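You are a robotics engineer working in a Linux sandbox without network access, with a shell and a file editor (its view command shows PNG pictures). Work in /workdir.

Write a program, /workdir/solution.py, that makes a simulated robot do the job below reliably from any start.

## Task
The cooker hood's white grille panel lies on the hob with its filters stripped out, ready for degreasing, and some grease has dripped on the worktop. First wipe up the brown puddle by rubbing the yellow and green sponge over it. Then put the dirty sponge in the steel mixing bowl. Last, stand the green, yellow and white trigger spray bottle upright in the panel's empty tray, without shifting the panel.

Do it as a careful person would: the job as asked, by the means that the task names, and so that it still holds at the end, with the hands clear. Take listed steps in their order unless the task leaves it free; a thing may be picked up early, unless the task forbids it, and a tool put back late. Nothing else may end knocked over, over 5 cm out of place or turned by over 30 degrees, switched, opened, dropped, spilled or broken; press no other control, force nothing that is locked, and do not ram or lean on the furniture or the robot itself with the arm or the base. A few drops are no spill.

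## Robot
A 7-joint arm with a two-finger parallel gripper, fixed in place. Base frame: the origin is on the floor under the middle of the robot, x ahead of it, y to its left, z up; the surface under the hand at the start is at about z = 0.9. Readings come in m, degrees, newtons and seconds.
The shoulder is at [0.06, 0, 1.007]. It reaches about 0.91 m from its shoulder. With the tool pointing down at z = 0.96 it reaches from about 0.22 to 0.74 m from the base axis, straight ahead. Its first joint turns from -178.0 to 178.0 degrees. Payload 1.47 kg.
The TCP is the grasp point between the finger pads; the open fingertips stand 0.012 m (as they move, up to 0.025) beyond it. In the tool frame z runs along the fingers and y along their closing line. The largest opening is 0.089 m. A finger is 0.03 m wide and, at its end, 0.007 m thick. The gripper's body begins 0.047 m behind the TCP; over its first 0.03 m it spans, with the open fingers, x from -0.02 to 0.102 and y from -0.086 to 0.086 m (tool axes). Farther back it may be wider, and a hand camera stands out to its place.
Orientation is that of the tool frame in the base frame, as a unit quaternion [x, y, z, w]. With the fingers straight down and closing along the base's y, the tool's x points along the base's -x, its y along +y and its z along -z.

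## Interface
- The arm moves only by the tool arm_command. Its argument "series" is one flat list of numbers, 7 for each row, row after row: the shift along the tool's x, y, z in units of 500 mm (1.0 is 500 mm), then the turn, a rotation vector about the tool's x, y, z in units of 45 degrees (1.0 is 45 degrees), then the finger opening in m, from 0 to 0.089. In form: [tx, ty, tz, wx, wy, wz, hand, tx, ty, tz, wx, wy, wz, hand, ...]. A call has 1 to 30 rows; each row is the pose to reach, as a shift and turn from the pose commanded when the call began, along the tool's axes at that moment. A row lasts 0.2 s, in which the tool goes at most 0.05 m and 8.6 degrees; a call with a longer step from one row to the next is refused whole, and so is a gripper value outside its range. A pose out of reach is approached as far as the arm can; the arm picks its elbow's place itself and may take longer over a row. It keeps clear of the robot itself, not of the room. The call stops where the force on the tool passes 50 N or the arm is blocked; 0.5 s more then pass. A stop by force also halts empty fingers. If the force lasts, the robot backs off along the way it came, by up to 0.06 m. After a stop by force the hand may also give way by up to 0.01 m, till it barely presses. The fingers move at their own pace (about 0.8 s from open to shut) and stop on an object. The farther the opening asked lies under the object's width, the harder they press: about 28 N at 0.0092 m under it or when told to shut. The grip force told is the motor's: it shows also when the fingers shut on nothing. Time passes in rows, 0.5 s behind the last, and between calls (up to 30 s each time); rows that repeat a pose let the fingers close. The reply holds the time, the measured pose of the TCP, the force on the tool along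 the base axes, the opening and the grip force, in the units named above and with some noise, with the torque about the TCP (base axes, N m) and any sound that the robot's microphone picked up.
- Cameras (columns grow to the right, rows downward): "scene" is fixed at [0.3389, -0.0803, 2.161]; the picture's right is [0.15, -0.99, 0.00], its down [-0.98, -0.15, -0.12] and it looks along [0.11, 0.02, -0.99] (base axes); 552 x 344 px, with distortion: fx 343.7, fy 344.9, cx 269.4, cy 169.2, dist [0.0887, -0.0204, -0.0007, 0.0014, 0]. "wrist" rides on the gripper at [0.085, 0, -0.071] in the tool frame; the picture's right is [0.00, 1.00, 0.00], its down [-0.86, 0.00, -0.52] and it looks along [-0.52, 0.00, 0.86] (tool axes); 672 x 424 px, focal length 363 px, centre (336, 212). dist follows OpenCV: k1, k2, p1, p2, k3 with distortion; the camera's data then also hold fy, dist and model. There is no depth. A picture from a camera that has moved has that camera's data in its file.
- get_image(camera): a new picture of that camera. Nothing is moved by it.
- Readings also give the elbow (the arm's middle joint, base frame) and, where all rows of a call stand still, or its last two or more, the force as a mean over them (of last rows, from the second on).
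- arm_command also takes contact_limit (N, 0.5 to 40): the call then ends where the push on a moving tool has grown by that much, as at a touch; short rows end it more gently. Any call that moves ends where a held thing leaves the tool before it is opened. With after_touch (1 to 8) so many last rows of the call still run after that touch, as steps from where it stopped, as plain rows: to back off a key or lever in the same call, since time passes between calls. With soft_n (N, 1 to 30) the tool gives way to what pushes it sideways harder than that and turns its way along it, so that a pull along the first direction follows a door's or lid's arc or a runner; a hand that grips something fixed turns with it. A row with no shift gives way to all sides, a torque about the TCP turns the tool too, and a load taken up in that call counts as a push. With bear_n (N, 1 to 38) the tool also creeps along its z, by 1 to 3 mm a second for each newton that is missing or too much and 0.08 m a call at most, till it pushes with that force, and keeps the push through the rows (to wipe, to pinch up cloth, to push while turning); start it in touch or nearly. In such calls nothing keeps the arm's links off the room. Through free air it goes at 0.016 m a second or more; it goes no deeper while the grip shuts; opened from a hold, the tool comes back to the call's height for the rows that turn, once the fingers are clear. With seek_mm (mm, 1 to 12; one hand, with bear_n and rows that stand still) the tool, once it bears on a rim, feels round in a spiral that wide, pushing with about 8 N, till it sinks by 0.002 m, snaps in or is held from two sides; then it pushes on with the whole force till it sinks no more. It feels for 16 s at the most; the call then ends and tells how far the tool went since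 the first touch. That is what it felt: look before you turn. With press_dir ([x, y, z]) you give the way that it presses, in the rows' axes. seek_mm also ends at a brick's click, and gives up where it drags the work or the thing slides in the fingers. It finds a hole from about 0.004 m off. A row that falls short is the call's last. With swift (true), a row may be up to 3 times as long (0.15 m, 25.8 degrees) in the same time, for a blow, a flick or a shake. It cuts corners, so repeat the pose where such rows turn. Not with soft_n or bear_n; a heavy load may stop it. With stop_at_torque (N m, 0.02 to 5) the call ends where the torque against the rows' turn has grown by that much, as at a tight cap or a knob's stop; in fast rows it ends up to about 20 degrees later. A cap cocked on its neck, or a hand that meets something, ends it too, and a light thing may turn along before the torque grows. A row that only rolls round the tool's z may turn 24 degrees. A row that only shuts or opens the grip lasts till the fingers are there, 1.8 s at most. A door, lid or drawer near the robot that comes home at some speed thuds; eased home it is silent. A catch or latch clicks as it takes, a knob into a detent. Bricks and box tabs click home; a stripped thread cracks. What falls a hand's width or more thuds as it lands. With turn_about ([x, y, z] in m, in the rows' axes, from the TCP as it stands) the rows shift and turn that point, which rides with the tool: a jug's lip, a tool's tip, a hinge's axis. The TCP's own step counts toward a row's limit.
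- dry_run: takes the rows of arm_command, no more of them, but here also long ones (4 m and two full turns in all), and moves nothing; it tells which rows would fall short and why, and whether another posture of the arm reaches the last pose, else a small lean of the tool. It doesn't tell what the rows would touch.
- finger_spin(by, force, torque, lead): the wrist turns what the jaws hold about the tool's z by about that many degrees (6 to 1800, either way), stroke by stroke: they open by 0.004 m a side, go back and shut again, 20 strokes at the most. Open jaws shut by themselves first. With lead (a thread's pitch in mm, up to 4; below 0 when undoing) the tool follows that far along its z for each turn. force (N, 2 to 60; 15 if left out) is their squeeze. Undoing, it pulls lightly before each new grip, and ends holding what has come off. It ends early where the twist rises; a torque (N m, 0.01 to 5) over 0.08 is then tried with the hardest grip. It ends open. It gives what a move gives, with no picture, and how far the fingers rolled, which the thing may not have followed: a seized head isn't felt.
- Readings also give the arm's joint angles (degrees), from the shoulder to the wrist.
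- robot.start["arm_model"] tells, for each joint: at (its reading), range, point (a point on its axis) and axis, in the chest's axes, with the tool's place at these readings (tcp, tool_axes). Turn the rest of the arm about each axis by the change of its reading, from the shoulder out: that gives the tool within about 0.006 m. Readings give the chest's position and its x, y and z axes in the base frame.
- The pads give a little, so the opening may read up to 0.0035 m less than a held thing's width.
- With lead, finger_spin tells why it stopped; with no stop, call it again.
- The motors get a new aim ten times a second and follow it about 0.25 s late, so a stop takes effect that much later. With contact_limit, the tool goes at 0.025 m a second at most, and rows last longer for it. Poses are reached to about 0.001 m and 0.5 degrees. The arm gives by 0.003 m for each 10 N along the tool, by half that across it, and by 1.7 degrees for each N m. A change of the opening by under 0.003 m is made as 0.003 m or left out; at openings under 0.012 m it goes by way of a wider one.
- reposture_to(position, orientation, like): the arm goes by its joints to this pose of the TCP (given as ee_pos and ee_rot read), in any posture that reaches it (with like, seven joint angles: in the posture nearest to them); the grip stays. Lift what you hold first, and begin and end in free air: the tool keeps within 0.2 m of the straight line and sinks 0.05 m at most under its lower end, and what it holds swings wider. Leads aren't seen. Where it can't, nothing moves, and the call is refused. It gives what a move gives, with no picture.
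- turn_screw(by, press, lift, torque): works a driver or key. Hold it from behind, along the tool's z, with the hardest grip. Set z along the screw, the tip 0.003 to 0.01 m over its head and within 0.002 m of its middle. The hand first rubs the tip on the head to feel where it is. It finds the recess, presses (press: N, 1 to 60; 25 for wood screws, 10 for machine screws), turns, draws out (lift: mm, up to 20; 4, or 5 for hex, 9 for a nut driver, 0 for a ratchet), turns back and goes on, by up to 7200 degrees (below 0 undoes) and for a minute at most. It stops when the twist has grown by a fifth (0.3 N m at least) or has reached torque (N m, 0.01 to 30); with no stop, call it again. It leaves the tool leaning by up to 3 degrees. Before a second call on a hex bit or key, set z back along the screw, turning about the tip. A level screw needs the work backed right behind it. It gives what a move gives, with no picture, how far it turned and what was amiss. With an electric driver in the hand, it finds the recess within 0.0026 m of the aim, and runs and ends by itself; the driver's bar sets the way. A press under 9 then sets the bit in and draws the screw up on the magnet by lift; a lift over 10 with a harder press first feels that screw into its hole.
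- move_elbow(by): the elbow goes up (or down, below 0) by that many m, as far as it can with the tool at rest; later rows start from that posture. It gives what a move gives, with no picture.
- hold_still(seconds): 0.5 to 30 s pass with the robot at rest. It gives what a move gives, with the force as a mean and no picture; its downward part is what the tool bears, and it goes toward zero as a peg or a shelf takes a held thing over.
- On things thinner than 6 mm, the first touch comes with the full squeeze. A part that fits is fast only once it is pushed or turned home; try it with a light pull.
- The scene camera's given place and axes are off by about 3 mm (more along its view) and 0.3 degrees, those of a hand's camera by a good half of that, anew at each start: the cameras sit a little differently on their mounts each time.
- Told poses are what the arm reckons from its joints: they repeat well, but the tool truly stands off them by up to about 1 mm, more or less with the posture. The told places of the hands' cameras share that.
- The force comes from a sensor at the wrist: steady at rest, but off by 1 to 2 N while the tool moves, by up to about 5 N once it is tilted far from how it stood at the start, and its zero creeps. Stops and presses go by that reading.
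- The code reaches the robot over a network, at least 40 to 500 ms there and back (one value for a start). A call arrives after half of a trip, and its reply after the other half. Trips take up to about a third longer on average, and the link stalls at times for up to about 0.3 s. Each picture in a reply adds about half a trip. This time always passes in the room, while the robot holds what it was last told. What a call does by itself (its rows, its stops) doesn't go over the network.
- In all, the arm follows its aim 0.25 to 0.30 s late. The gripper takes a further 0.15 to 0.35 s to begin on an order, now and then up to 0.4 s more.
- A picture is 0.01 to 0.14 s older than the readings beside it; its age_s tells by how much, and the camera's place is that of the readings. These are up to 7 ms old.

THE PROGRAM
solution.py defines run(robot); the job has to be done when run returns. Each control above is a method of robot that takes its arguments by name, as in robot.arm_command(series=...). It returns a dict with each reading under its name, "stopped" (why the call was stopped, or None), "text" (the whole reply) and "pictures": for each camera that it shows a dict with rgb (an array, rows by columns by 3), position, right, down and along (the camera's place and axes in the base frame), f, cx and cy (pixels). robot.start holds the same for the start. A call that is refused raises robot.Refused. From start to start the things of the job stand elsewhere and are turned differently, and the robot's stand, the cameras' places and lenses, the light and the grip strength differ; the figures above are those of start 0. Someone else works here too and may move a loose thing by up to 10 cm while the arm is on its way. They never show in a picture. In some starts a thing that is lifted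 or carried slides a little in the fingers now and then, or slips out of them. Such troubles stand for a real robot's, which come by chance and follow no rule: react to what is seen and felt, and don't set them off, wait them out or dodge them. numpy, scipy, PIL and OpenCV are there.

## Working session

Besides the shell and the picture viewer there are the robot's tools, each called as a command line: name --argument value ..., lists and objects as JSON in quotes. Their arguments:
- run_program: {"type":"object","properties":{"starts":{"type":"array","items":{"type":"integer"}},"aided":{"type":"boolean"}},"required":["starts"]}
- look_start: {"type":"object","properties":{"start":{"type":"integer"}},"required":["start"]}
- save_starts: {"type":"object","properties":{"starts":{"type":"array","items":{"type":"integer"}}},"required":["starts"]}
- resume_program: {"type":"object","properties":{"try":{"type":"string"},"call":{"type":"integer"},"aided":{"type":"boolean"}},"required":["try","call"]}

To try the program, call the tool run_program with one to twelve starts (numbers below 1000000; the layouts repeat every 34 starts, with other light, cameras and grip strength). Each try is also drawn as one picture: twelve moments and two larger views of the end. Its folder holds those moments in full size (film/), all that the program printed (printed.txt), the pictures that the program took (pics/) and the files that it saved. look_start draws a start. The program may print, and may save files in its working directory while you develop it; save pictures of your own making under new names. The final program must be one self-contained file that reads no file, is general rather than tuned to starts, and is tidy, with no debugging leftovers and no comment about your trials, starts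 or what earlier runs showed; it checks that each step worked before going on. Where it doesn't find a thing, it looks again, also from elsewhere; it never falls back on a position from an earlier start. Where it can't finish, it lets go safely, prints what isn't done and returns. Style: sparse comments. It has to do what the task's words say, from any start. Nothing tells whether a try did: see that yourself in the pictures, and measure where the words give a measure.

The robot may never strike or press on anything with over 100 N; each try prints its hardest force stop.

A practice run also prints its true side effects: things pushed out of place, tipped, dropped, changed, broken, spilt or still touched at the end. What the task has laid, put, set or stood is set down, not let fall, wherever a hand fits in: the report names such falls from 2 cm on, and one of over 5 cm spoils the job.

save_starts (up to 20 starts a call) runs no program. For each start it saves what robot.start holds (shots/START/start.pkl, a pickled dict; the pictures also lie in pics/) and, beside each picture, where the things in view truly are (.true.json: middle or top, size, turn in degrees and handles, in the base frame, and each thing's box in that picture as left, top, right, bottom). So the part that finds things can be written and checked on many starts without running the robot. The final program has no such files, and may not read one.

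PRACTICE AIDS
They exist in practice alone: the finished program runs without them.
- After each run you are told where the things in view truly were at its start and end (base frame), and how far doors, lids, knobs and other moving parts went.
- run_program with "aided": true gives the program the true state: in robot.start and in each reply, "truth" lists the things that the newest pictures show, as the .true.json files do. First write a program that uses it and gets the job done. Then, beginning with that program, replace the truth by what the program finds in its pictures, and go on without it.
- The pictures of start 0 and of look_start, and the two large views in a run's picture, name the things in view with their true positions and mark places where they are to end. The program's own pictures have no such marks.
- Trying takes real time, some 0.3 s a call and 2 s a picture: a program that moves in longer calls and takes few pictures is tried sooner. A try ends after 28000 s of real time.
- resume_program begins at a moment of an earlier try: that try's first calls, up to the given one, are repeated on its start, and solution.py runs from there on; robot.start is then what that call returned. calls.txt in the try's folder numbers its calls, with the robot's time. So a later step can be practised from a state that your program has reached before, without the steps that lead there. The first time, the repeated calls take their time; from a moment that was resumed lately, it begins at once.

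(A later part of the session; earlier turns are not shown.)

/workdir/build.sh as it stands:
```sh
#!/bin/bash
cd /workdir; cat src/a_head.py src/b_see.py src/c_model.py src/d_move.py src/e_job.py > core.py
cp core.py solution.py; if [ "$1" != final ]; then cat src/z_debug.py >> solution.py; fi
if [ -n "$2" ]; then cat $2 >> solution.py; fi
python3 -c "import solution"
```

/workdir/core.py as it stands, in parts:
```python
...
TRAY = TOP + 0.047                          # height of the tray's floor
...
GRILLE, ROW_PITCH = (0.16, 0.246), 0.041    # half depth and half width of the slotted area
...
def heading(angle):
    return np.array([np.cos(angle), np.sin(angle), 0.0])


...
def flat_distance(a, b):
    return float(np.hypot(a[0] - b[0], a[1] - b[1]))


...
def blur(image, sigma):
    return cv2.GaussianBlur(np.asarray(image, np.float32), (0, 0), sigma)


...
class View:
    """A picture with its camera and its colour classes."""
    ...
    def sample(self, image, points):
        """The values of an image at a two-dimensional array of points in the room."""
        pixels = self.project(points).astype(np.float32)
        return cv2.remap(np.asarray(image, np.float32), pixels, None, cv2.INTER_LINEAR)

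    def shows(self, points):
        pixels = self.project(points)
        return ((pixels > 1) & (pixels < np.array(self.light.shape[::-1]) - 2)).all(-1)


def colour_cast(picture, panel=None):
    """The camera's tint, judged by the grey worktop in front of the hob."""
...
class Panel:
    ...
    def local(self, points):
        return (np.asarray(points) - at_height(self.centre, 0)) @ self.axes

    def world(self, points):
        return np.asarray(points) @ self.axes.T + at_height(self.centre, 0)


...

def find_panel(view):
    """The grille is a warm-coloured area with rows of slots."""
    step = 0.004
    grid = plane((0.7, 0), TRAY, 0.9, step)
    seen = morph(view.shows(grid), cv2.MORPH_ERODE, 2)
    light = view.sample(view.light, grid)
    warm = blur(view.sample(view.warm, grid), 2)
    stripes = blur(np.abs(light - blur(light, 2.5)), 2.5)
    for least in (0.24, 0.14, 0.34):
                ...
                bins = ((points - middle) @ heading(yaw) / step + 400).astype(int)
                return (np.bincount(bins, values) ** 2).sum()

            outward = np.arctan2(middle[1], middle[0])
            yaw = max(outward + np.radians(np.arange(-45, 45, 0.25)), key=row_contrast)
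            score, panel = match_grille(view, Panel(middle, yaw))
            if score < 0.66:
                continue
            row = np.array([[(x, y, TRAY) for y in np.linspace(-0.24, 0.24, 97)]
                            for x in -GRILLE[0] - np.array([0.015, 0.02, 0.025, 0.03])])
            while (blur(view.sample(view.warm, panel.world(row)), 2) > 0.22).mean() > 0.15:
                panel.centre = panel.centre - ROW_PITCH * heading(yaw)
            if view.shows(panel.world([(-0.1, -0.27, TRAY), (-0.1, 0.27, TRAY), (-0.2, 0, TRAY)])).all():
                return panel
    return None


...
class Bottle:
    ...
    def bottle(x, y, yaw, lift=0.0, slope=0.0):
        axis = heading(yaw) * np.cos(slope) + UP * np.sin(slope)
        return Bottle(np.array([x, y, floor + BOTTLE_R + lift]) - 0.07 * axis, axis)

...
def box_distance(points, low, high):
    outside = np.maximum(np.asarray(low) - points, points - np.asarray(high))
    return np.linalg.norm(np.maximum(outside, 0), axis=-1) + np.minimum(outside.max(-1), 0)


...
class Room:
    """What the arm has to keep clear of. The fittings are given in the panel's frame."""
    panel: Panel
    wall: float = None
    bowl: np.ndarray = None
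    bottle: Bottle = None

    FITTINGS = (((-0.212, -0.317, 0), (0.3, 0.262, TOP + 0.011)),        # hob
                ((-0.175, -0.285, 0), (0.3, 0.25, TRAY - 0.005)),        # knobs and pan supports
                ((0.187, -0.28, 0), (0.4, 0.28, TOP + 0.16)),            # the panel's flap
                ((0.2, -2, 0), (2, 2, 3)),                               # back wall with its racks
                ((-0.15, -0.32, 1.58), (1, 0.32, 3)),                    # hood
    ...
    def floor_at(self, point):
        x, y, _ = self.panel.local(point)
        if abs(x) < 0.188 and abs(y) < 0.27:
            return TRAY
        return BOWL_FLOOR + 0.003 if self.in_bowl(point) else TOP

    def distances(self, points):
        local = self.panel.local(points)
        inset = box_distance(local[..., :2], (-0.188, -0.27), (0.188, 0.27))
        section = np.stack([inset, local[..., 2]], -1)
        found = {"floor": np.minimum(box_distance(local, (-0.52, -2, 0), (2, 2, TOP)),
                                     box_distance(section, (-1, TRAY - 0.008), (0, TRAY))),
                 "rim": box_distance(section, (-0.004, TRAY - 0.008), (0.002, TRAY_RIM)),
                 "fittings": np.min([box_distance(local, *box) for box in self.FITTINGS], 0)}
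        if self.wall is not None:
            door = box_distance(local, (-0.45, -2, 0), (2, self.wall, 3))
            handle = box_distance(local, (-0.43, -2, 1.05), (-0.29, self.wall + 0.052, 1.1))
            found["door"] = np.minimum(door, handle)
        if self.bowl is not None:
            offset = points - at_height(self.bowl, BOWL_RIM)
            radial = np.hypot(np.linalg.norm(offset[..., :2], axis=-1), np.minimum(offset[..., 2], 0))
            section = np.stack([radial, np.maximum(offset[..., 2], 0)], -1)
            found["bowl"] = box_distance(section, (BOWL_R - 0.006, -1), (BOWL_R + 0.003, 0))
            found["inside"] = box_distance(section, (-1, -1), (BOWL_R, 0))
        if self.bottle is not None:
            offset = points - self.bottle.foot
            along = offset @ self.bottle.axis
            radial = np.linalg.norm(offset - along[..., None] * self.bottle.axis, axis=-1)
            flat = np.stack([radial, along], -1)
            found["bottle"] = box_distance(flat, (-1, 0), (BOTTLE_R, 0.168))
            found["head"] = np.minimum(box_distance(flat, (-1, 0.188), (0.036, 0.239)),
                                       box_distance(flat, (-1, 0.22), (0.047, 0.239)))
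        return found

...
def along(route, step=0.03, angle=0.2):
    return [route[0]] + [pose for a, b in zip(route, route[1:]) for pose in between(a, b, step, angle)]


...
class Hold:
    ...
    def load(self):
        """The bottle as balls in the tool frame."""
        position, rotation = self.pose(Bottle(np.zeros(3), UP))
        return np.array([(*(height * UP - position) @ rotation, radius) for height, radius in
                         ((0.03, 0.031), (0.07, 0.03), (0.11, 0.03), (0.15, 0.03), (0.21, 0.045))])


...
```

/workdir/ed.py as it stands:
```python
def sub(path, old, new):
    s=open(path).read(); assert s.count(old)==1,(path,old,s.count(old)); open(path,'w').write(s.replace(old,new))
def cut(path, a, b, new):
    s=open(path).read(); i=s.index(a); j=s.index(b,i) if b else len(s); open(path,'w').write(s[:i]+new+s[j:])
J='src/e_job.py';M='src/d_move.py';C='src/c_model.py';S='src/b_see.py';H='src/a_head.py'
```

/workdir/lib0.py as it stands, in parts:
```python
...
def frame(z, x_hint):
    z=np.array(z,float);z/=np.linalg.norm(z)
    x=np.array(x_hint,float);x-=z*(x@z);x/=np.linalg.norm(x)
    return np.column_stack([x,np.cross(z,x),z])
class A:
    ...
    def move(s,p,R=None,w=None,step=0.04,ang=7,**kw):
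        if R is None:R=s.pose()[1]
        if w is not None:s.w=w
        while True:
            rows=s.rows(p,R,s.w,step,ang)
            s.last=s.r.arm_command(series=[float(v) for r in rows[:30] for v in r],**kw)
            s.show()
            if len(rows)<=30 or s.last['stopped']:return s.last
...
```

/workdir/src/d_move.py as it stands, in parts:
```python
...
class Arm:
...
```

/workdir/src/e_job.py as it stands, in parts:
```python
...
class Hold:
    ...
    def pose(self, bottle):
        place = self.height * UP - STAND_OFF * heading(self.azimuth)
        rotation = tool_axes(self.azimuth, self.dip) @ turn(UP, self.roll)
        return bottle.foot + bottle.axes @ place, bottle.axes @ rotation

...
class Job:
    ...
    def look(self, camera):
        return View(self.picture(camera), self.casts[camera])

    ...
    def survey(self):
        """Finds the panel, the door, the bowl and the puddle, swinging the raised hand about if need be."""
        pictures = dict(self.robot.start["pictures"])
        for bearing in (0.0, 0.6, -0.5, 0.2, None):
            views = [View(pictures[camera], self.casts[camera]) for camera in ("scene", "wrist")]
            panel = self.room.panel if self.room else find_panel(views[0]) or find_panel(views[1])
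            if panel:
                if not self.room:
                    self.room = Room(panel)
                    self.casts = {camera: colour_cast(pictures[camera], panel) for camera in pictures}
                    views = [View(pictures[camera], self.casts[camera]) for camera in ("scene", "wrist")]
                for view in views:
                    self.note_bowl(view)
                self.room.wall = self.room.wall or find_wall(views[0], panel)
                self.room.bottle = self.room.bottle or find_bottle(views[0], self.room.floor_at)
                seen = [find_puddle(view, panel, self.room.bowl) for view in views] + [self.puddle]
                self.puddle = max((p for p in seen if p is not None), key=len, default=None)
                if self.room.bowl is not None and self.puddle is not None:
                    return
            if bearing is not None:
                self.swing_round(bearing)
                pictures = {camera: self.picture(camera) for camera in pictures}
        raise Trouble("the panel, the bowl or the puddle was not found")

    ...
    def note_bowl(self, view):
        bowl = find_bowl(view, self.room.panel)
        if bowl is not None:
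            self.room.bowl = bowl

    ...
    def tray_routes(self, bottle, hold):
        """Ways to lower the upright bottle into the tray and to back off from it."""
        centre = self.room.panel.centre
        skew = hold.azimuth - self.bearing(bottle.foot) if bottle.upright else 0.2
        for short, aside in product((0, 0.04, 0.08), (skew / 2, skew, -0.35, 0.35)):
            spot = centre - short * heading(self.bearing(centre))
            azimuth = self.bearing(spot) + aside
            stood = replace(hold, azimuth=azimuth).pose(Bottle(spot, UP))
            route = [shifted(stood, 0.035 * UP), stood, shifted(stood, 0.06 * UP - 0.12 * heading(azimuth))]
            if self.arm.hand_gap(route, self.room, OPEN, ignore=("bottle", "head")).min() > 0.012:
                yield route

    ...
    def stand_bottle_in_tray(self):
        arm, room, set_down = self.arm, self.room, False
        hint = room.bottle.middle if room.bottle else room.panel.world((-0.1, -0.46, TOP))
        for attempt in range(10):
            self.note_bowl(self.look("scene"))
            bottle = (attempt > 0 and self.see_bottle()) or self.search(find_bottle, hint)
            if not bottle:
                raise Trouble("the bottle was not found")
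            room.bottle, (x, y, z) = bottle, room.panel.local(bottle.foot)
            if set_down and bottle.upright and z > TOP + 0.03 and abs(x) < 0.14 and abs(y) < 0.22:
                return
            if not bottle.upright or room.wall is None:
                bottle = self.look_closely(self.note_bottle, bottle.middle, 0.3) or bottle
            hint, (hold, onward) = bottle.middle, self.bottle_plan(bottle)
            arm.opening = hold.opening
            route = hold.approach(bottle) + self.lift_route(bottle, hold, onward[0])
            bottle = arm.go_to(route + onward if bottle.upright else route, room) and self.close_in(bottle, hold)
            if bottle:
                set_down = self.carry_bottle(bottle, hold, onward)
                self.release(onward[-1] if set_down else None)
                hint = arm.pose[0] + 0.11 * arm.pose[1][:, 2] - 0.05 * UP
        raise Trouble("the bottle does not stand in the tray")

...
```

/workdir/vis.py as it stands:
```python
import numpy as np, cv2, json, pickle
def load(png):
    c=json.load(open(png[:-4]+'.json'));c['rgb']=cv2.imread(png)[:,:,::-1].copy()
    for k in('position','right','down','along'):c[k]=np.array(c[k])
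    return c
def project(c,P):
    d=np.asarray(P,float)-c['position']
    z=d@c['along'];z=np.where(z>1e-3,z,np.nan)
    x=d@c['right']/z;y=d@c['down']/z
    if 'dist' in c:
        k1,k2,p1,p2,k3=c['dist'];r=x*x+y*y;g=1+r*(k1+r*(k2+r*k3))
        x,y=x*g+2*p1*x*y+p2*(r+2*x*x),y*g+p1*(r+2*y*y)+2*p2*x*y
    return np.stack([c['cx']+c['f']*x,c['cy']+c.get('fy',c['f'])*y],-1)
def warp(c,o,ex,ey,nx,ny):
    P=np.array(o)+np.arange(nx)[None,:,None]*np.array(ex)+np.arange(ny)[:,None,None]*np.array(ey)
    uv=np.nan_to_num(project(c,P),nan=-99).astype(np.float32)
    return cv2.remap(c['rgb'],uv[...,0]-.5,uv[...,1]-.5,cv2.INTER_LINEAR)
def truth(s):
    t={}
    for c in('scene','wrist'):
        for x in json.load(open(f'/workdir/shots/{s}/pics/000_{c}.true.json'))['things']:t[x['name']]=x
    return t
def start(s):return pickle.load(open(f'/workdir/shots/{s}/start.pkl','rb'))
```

```bash
cd /workdir && python3 - <<'E'
from ed import *
cut(S,'            row = np.array([[(x, y, TRAY)','            if view.shows(panel.world([(-0.1','''            while slots_ahead(view, panel):
                panel.centre = panel.centre - ROW_PITCH * heading(yaw)
''')
sub(S,'''def find_panel(view):''','''def slots_ahead(view, panel):
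    """Whether the strip before the supposed front row is as warm and dark as a row, not white rim."""
    row = np.array([[(x - GRILLE[0], y, TRAY) for y in np.linspace(-0.24, 0.24, 97)]
                    for x in (0.011, 0.016, 0.021, 0.026)])
    strips = panel.world(row - (ROW_PITCH, 0, 0)), panel.world(row)
    warm, light = ([blur(view.sample(image, strip), 2).mean(0) for strip in strips]
                   for image in (view.warm, view.light))
    seen = view.shows(strips).all((0, 1)) & (warm[1] > 0.2)
    return seen.sum() > 15 and (np.percentile(warm[0][seen] / warm[1][seen], 75)
                                - np.median((light[0] - light[1])[seen]) > 0.41)


def find_panel(view):''')
E
./build.sh
cat > /tmp/t.py <<'E'
import glob,json,cv2,numpy as np
from multiprocessing import Pool
from core import *
from vis import load,start,truth
def one(r):
    fs=sorted(glob.glob(r+'/pics/*_scene.png'));p0=load(fs[0]);c=colour_cast(p0);P=find_panel(View(p0,c))
    c=colour_cast(p0,P);o=[]
    for f in fs[2:]:
        Q=find_panel(View(load(f),c));o.append(None if not Q else round(flat_distance(Q.centre,P.centre)*1000))
    return r,o
def two(n):
    o=[n]
    for cam in('scene','wrist'):
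        p=start(n)['pictures'][cam];v=View(p,colour_cast(p));P=find_panel(v)
        t=truth(n)['grille panel tray'];t=t.get('top',t.get('centre'))
        o.append(P and round(flat_distance(P.centre,t),3))
    return o
with Pool(2) as p:
    for r in p.map(one,sorted(glob.glob('runs/019*')+glob.glob('runs/02[01]*'))):
        if any(x and x>4 for x in r[1]) or None in r[1][:-1]:print(*r)
    print([r for r in p.map(two,range(100)) if not r[1] or r[1]>0.013 or (r[2] or 0)>0.013])
E
python3 - < /tmp/t.py
```

```text
runs/021_start1004 [1, 3, 3, 2, 2, 2, 1, 1, 328]
[[0, 0.009, 0.03], [11, 0.011, 0.028], [20, 0.004, 0.088], [23, 0.016, None], [34, 0.003, 0.014], [35, 0.001, 0.072], [58, 0.009, 0.077], [60, 0.007, 0.023], [65, 0.014, None], [72, 0.01, 0.048], [73, 0.014, None], [94, 0.006, 0.015]]
```

```bash
cd /workdir && python3 - <<'E'
from ed import *
sub(J,'''        for bearing in (0.0, 0.6, -0.5, 0.2, None):
            views = [View(pictures[camera], self.casts[camera]) for camera in ("scene", "wrist")]
            panel = self.room.panel if self.room else find_panel(views[0]) or find_panel(views[1])
            if panel:
                if not self.room:
                    self.room = Room(panel)
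''','''        for swings, bearing in enumerate((0.6, -0.5, 0.0, 0.2, None)):
            views = [View(pictures[camera], self.casts[camera]) for camera in ("scene", "wrist")]
            panel = self.room.panel if self.room else find_panel(views[0]) or (swings > 2 and find_panel(views[1]))
            if panel:
                if not self.room:
                    self.room = Room(panel, panel)
''')
sub(C,'''    """What the arm has to keep clear of. The fittings are given in the panel's frame."""
    panel: Panel
''','''    """What the arm has to keep clear of. The fittings are given in the frame of the panel as first seen."""
    panel: Panel
    tray: Panel             # the panel as last seen
''')
sub(C,'x, y, _ = self.panel.local(point)','x, y, _ = self.tray.local(point)')
sub(C,'inset = box_distance(local[..., :2], (-0.188','inset = box_distance(self.tray.local(points)[..., :2], (-0.188')
sub(J,'centre = self.room.panel.centre','centre = self.room.tray.centre')
sub(J,'room.panel.local(bottle.foot)','room.tray.local(bottle.foot)')
sub(J,'''        for attempt in range(10):
            self.note_bowl(self.look("scene"))
''','''        tray = find_panel(self.look("scene"))
        if tray and 0.015 < flat_distance(tray.centre, room.panel.centre) < 0.12:
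            room.tray = tray
        for attempt in range(10):
            self.note_bowl(self.look("scene"))
''')
E
cat > t_drop.py <<'E'


import zlib
_whole = _run
def _dropping(robot):
    """Emulated slips: the fingers open by themselves once in a move."""
    rng = np.random.default_rng(zlib.crc32(np.asarray(robot.start["pictures"]["scene"]["rgb"]).tobytes()))
    kind = KINDS[rng.integers(len(KINDS))]
    real, done = Arm.follow, []
    def follow(arm, *route, step=0.04, **o):
        names = [x.name for x in _tb.extract_stack()]
        hit = {'look': 'grease_left' in names, 'bowl': 'put_sponge_in_bowl' in names and 'go_to' in names,
               'over': 'put_sponge_in_bowl' in names and 'go_to' in names,
               'rim': 'move_upright' in names and 'contact_limit' in o}[kind]
        if not hit or done:
            return real(arm, *route, step=step, **o)
        done.append(1)
        poses = along([arm.pose, *route], 0.005 if kind == 'rim' else step, 0.14)[1:]
        k = len(poses) - 1 if kind == 'over' else int(rng.uniform(0.2, 0.9) * len(poses))
        real(arm, *poses[:k + 1], step=0.04 if kind != 'rim' else 0.018) if kind != 'rim' else real(arm, poses[k], step=0.018)
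        arm.state = robot.arm_command(series=[0.0] * 6 + [0.066])
        arm.state = robot.arm_command(series=[0.0] * 6 + [arm.opening])
        print('drop', kind, np.round(arm.pose[0], 2), arm.state["gripper_width"], arm.state["gripper_force"])
        return False
    Arm.follow = follow
    _whole(robot)
_run = _dropping
E
(echo; echo "KINDS=('look','bowl','over')"; cat t_drop.py) > /tmp/td.py; ./build.sh dbg /tmp/td.py
```

```text
(no output)
```

run_program --starts '[0,1,4,5,6,9]'

```text
start 0: the program ran to its end; ended at 252 s after 209 calls; force stops 0; side effects: sponge was dropped, not set down; sponge was let fall 14 cm into its place; picture: runs/025_start0/film.png
truly, at the start (base frame, m): sponge middle [0.338, 0.284, 0.916]; steel mixing bowl middle [0.391, -0.308, 0.962], turned -108.0 degrees; degreaser spray bottle middle [0.786, -0.45, 1.019], turned 101.0 degrees; grille panel tray top [0.76, 0.0, 0.947], turned -90.0 degrees
truly, at the end (base frame, m): sponge middle [0.373, -0.297, 0.927]; steel mixing bowl middle [0.39, -0.307, 0.962], turned -107.0 degrees; degreaser spray bottle middle [0.762, 0.002, 1.067], turned 143.0 degrees; grille panel tray top [0.76, 0.0, 0.947], turned -90.0 degrees; spray trigger middle [0.782, -0.012, 1.153], turned to -0.0 degrees (shut 0.0, open 20.0); large burner cap middle [0.685, 0.135, 0.924], turned -90.0 degrees; small burner cap middle [0.685, -0.078, 0.924], turned -90.0 degrees; hood grille panel middle [0.782, 0.0, 0.998], turned -90.0 degrees; right pan support middle [0.798, -0.083, 0.925], turned -90.0 degrees; left pan support middle [0.8, 0.134, 0.925], turned -90.0 degrees; medium burner cap middle [0.91, 0.135, 0.924], turned -90.0 degrees; medium burner cap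 middle [0.91, -0.078, 0.924], turned -90.0 degrees; back left knob middle [0.771, -0.262, 0.92], turned to 0.0 degrees (shut 0.0, open 170.0); back right knob middle [0.849, -0.262, 0.92], turned to 0.0 degrees (shut 0.0, open 170.0); right slide bolt middle [0.989, 0.244, 1.038], slid to -0.0 (shut 0.0, open 0.012)
truly, parts that move: oven mode dial turns from 0 (shut) to 270 (open) degrees: 0 at the start, 0 to 0 on the way, 0 at the end; top drawer unit drawer slides from 0 (shut) to 475 (open) mm: 0 at the start, 0 to 0 on the way, 0 at the end; oven temperature dial turns from 0 (shut) to 260 (open) degrees: 0 at the start, 0 to 0 on the way, 0 at the end; front left knob turns from 0 (shut) to 170 (open) degrees: 0 at the start, 0 to 0 on the way, 0 at the end; front right knob turns from 0 (shut) to 170 (open) degrees: 0 at the start, 0 to 0 on the way, 0 at the end; back left knob turns from 0 (shut) to 170 (open) degrees: 0 at the start, 0 to 0 on the way, 0 at the end; kitchen door turns from 0 (shut) to 90 (open) degrees: 90 at the start, 90 to 90 on the way, 90 at the end; spray trigger turns from 0 (shut) to 20 (open) degrees: -0 at the start, -0 to -0 on the way, -0 at the end
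drop over [ 0.37 -0.3   1.09] 0.0396 0.0
Not done: putting the sponge in the bowl; the sponge lies where the hand cannot take it.

start 1: the program ran to its end; ended at 127 s after 77 calls; force stops 0; side effects: none; picture: runs/025_start1/film.png
truly, at the start (base frame, m): sponge middle [0.537, 0.207, 0.916]; steel mixing bowl middle [0.452, -0.161, 0.962], turned 5.0 degrees; degreaser spray bottle middle [0.74, -0.476, 1.019], turned 93.0 degrees; grille panel tray top [0.81, 0.0, 0.947], turned -90.0 degrees; oven temperature dial middle [0.297, -0.198, 0.806], turned to 0.0 degrees (shut 0.0, open 260.0); front left knob middle [0.665, -0.262, 0.92], turned to 0.0 degrees (shut 0.0, open 170.0)
truly, at the end (base frame, m): sponge middle [0.444, -0.163, 0.922]; steel mixing bowl middle [0.452, -0.161, 0.962], turned 5.0 degrees; degreaser spray bottle middle [0.824, -0.009, 1.067], turned 128.0 degrees; grille panel tray top [0.81, 0.0, 0.947], turned -90.0 degrees; small burner cap middle [0.735, -0.078, 0.924], turned -90.0 degrees; spray trigger middle [0.839, -0.028, 1.153], turned to -0.0 degrees (shut 0.0, open 20.0); hood grille panel middle [0.832, 0.0, 0.998], turned -90.0 degrees; right pan support middle [0.848, -0.083, 0.925], turned -90.0 degrees; large burner cap middle [0.735, 0.135, 0.924], turned -90.0 degrees; front left knob middle [0.665, -0.262, 0.92], turned to 0.0 degrees (shut 0.0, open 170.0); front right knob middle [0.743, -0.262, 0.92], turned to 0.0 degrees (shut 0.0, open 170.0); left pan support middle [0.85, 0.134, 0.925], turned -90.0 degrees; back left knob middle [0.821, -0.262, 0.92], turned to 0.0 degrees (shut 0.0, open 170.0); medium burner cap middle [0.96, -0.078, 0.924], turned -90.0 degrees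; back right knob middle [0.899, -0.262, 0.92], turned to 0.0 degrees (shut 0.0, open 170.0); medium burner cap middle [0.96, 0.135, 0.924], turned -90.0 degrees
truly, parts that move: oven temperature dial turns from 0 (shut) to 260 (open) degrees: 0 at the start, 0 to 0 on the way, 0 at the end; front left knob turns from 0 (shut) to 170 (open) degrees: 0 at the start, 0 to 0 on the way, 0 at the end; oven mode dial turns from 0 (shut) to 270 (open) degrees: 0 at the start, 0 to 0 on the way, 0 at the end; top drawer unit drawer slides from 0 (shut) to 475 (open) mm: 0 at the start, 0 to 0 on the way, 0 at the end; front right knob turns from 0 (shut) to 170 (open) degrees: 0 at the start, 0 to 0 on the way, 0 at the end; back left knob turns from 0 (shut) to 170 (open) degrees: 0 at the start, 0 to 0 on the way, 0 at the end; kitchen door turns from 0 (shut) to 90 (open) degrees: 90 at the start, 90 to 90 on the way, 90 at the end; back right knob turns from 0 (shut) to 170 (open) degrees: 0 at the start, 0 to 0 on the way, 0 at the end
drop look [0.49 0.26 1.09] 0.0395 0.0

start 4: the program ran to its end; ended at 135 s after 66 calls; force stops 0; side effects: none; picture: runs/025_start4/film.png
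truly, at the start (base frame, m): sponge middle [0.493, 0.358, 0.916]; steel mixing bowl middle [0.419, -0.245, 0.962], turned 176.0 degrees; degreaser spray bottle middle [0.651, -0.544, 1.019], turned -103.0 degrees; grille panel tray top [0.81, 0.0, 0.947], turned -90.0 degrees
truly, at the end (base frame, m): sponge middle [0.406, -0.246, 0.924]; steel mixing bowl middle [0.419, -0.245, 0.962], turned 176.0 degrees; degreaser spray bottle middle [0.804, 0.011, 1.067], turned -35.0 degrees; grille panel tray top [0.81, 0.0, 0.947], turned -90.0 degrees; large burner cap middle [0.735, 0.135, 0.924], turned -90.0 degrees; small burner cap middle [0.735, -0.078, 0.924], turned -90.0 degrees; hood grille panel middle [0.832, 0.0, 0.998], turned -90.0 degrees; left pan support middle [0.85, 0.134, 0.925], turned -90.0 degrees; right pan support middle [0.848, -0.083, 0.925], turned -90.0 degrees; medium burner cap middle [0.96, 0.135, 0.924], turned -90.0 degrees; medium burner cap middle [0.96, -0.078, 0.924], turned -90.0 degrees; front left knob middle [0.665, -0.262, 0.92], turned to 0.0 degrees (shut 0.0, open 170.0); front right knob middle [0.743, -0.262, 0.92], turned to 0.0 degrees (shut 0.0, open 170.0); back left knob middle [0.821, -0.262, 0.92], turned to 0.0 degrees (shut 0.0, open 170.0); right slide bolt middle [1.039, 0.244, 1.038], slid to -0.0 (shut 0.0, open 0.012); back right knob middle [0.899, -0.262, 0.92], turned to 0.0 degrees (shut 0.0, open 170.0)
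truly, parts that move: top drawer unit drawer slides from 0 (shut) to 475 (open) mm: 0 at the start, 0 to 0 on the way, 0 at the end; oven mode dial turns from 0 (shut) to 270 (open) degrees: 0 at the start, 0 to 0 on the way, 0 at the end; second drawer unit drawer slides from 0 (shut) to 475 (open) mm: 0 at the start, 0 to 0 on the way, 0 at the end; front left knob turns from 0 (shut) to 170 (open) degrees: 0 at the start, 0 to 0 on the way, 0 at the end; front right knob turns from 0 (shut) to 170 (open) degrees: 0 at the start, 0 to 0 on the way, 0 at the end; back left knob turns from 0 (shut) to 170 (open) degrees: 0 at the start, 0 to 0 on the way, 0 at the end; kitchen door turns from 0 (shut) to 90 (open) degrees: 90 at the start, 90 to 90 on the way, 90 at the end; back right knob turns from 0 (shut) to 170 (open) degrees: 0 at the start, 0 to 0 on the way, 0 at the end
drop look [0.42 0.27 1.06] 0.0395 0.1

start 5: the program ran to its end; ended at 177 s after 99 calls; force stops 0; side effects: sponge was dropped, not set down; sponge was let fall 13 cm into its place; picture: runs/025_start5/film.png
truly, at the start (base frame, m): sponge middle [0.363, 0.389, 0.916]; steel mixing bowl middle [0.452, -0.278, 0.962], turned 173.0 degrees; degreaser spray bottle middle [0.599, -0.486, 1.019], turned 103.0 degrees; grille panel tray top [0.81, 0.0, 0.947], turned -90.0 degrees
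truly, at the end (base frame, m): sponge middle [0.445, -0.263, 0.926]; steel mixing bowl middle [0.452, -0.278, 0.962], turned 173.0 degrees; degreaser spray bottle middle [0.819, -0.003, 1.067], turned 125.0 degrees; spray trigger middle [0.833, -0.023, 1.153], turned to -0.0 degrees (shut 0.0, open 20.0); hood grille panel middle [0.832, 0.0, 0.998], turned -90.0 degrees; right pan support middle [0.848, -0.083, 0.925], turned -90.0 degrees; large burner cap middle [0.735, 0.135, 0.924], turned -90.0 degrees; left pan support middle [0.85, 0.134, 0.925], turned -90.0 degrees; medium burner cap middle [0.96, -0.078, 0.924], turned -90.0 degrees; medium burner cap middle [0.96, 0.135, 0.924], turned -90.0 degrees; left slide bolt middle [1.039, -0.244, 1.038], slid to 0.0 (shut 0.0, open 0.012)
truly, parts that move: oven mode dial turns from 0 (shut) to 270 (open) degrees: 0 at the start, 0 to 0 on the way, 0 at the end; top drawer unit drawer slides from 0 (shut) to 475 (open) mm: 0 at the start, 0 to 0 on the way, 0 at the end; second drawer unit drawer slides from 0 (shut) to 475 (open) mm: 0 at the start, 0 to 0 on the way, 0 at the end; oven temperature dial turns from 0 (shut) to 260 (open) degrees: 0 at the start, 0 to 0 on the way, 0 at the end; front right knob turns from 0 (shut) to 170 (open) degrees: 0 at the start, 0 to 0 on the way, 0 at the end; kitchen door turns from 0 (shut) to 90 (open) degrees: 90 at the start, 90 to 90 on the way, 90 at the end; front left knob turns from 0 (shut) to 170 (open) degrees: 0 at the start, 0 to 0 on the way, 0 at the end; back left knob turns from 0 (shut) to 170 (open) degrees: 0 at the start, 0 to 0 on the way, 0 at the end
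drop over [ 0.44 -0.26  1.09] 0.0393 0.0

start 6: the program ran to its end; ended at 172 s after 129 calls; force stops 0; side effects: sponge was dropped, not set down; sponge was let fall 13 cm into its place; picture: runs/025_start6/film.png
truly, at the start (base frame, m): sponge middle [0.455, 0.23, 0.916]; steel mixing bowl middle [0.405, -0.231, 0.962], turned -92.0 degrees; degreaser spray bottle middle [0.821, -0.392, 1.019], turned -144.0 degrees; grille panel tray top [0.76, 0.0, 0.947], turned -90.0 degrees
truly, at the end (base frame, m): sponge middle [0.391, -0.195, 0.936]; steel mixing bowl middle [0.405, -0.231, 0.962], turned -92.0 degrees; degreaser spray bottle middle [0.764, 0.008, 1.067], turned -111.0 degrees; grille panel tray top [0.76, 0.0, 0.947], turned -90.0 degrees; spray trigger middle [0.773, 0.031, 1.153], turned to -0.0 degrees (shut 0.0, open 20.0); small burner cap middle [0.685, -0.078, 0.924], turned -90.0 degrees; large burner cap middle [0.685, 0.135, 0.924], turned -90.0 degrees; hood grille panel middle [0.782, 0.0, 0.998], turned -90.0 degrees; right pan support middle [0.799, -0.083, 0.925], turned -90.0 degrees; left pan support middle [0.8, 0.135, 0.925], turned -90.0 degrees; medium burner cap middle [0.91, -0.078, 0.924], turned -90.0 degrees; medium burner cap middle [0.91, 0.135, 0.924], turned -90.0 degrees; back left knob middle [0.771, -0.262, 0.92], turned to 0.0 degrees (shut 0.0, open 170.0); back right knob middle [0.849, -0.262, 0.92], turned to 0.0 degrees (shut 0.0, open 170.0); right slide bolt middle [0.989, 0.244, 1.038], slid to -0.0 (shut 0.0, open 0.012); left slide bolt middle [0.989, -0.244, 1.038], slid to 0.0 (shut 0.0, open 0.012)
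truly, parts that move: oven mode dial turns from 0 (shut) to 270 (open) degrees: 0 at the start, 0 to 0 on the way, 0 at the end; top drawer unit drawer slides from 0 (shut) to 475 (open) mm: 0 at the start, 0 to 0 on the way, 0 at the end; oven temperature dial turns from 0 (shut) to 260 (open) degrees: 0 at the start, 0 to 0 on the way, 0 at the end; oven door turns from 0 (shut) to 88 (open) degrees: -0 at the start, -0 to -0 on the way, -0 at the end; fan speed slider slides from 0 (shut) to 45 (open) mm: 0 at the start, 0 to 0 on the way, 0 at the end; hood light switch slides from 0 (shut) to 20 (open) mm: 20 at the start, 20 to 20 on the way, 20 at the end; front right knob turns from 0 (shut) to 170 (open) degrees: 0 at the start, 0 to 0 on the way, 0 at the end; front left knob turns from 0 (shut) to 170 (open) degrees: 0 at the start, 0 to 0 on the way, 0 at the end
drop bowl [ 0.38 -0.19  1.09] 0.04 0.0
Not done: putting the sponge in the bowl; the sponge was not found.

start 9: the program ran to its end; ended at 119 s after 66 calls; force stops 0; side effects: none; picture: runs/025_start9/film.png
truly, at the start (base frame, m): sponge middle [0.39, 0.278, 0.916]; steel mixing bowl middle [0.432, -0.27, 0.962], turned -172.0 degrees; degreaser spray bottle middle [0.804, -0.407, 1.019], turned 99.0 degrees; grille panel tray top [0.81, 0.0, 0.947], turned -90.0 degrees
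truly, at the end (base frame, m): sponge middle [0.418, -0.261, 0.925]; steel mixing bowl middle [0.432, -0.27, 0.962], turned -172.0 degrees; degreaser spray bottle middle [0.812, -0.011, 1.067], turned 135.0 degrees; grille panel tray top [0.81, 0.0, 0.947], turned -90.0 degrees; spray trigger middle [0.829, -0.028, 1.153], turned to -0.0 degrees (shut 0.0, open 20.0); small burner cap middle [0.735, -0.078, 0.924], turned -90.0 degrees; large burner cap middle [0.735, 0.135, 0.924], turned -90.0 degrees; hood grille panel middle [0.832, 0.0, 0.998], turned -90.0 degrees; right pan support middle [0.848, -0.083, 0.925], turned -90.0 degrees; left pan support middle [0.85, 0.134, 0.925], turned -90.0 degrees; front left knob middle [0.665, -0.262, 0.92], turned to 0.0 degrees (shut 0.0, open 170.0); front right knob middle [0.743, -0.262, 0.92], turned to 0.0 degrees (shut 0.0, open 170.0); medium burner cap middle [0.96, -0.078, 0.924], turned -90.0 degrees; back left knob middle [0.821, -0.262, 0.92], turned to 0.0 degrees (shut 0.0, open 170.0); medium burner cap middle [0.96, 0.135, 0.924], turned -90.0 degrees; back right knob middle [0.899, -0.262, 0.92], turned to 0.0 degrees (shut 0.0, open 170.0)
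truly, parts that move: oven mode dial turns from 0 (shut) to 270 (open) degrees: 0 at the start, 0 to 0 on the way, 0 at the end; top drawer unit drawer slides from 0 (shut) to 475 (open) mm: 0 at the start, 0 to 0 on the way, 0 at the end; front left knob turns from 0 (shut) to 170 (open) degrees: 0 at the start, 0 to 0 on the way, 0 at the end; oven door turns from 0 (shut) to 88 (open) degrees: -0 at the start, -0 to -0 on the way, -0 at the end; front right knob turns from 0 (shut) to 170 (open) degrees: 0 at the start, 0 to 0 on the way, 0 at the end; back left knob turns from 0 (shut) to 170 (open) degrees: 0 at the start, 0 to 0 on the way, 0 at the end; back right knob turns from 0 (shut) to 170 (open) degrees: 0 at the start, 0 to 0 on the way, 0 at the end; kitchen door turns from 0 (shut) to 90 (open) degrees: 90 at the start, 90 to 90 on the way, 90 at the end
drop look [0.4  0.08 1.09] 0.0399 0.1
```

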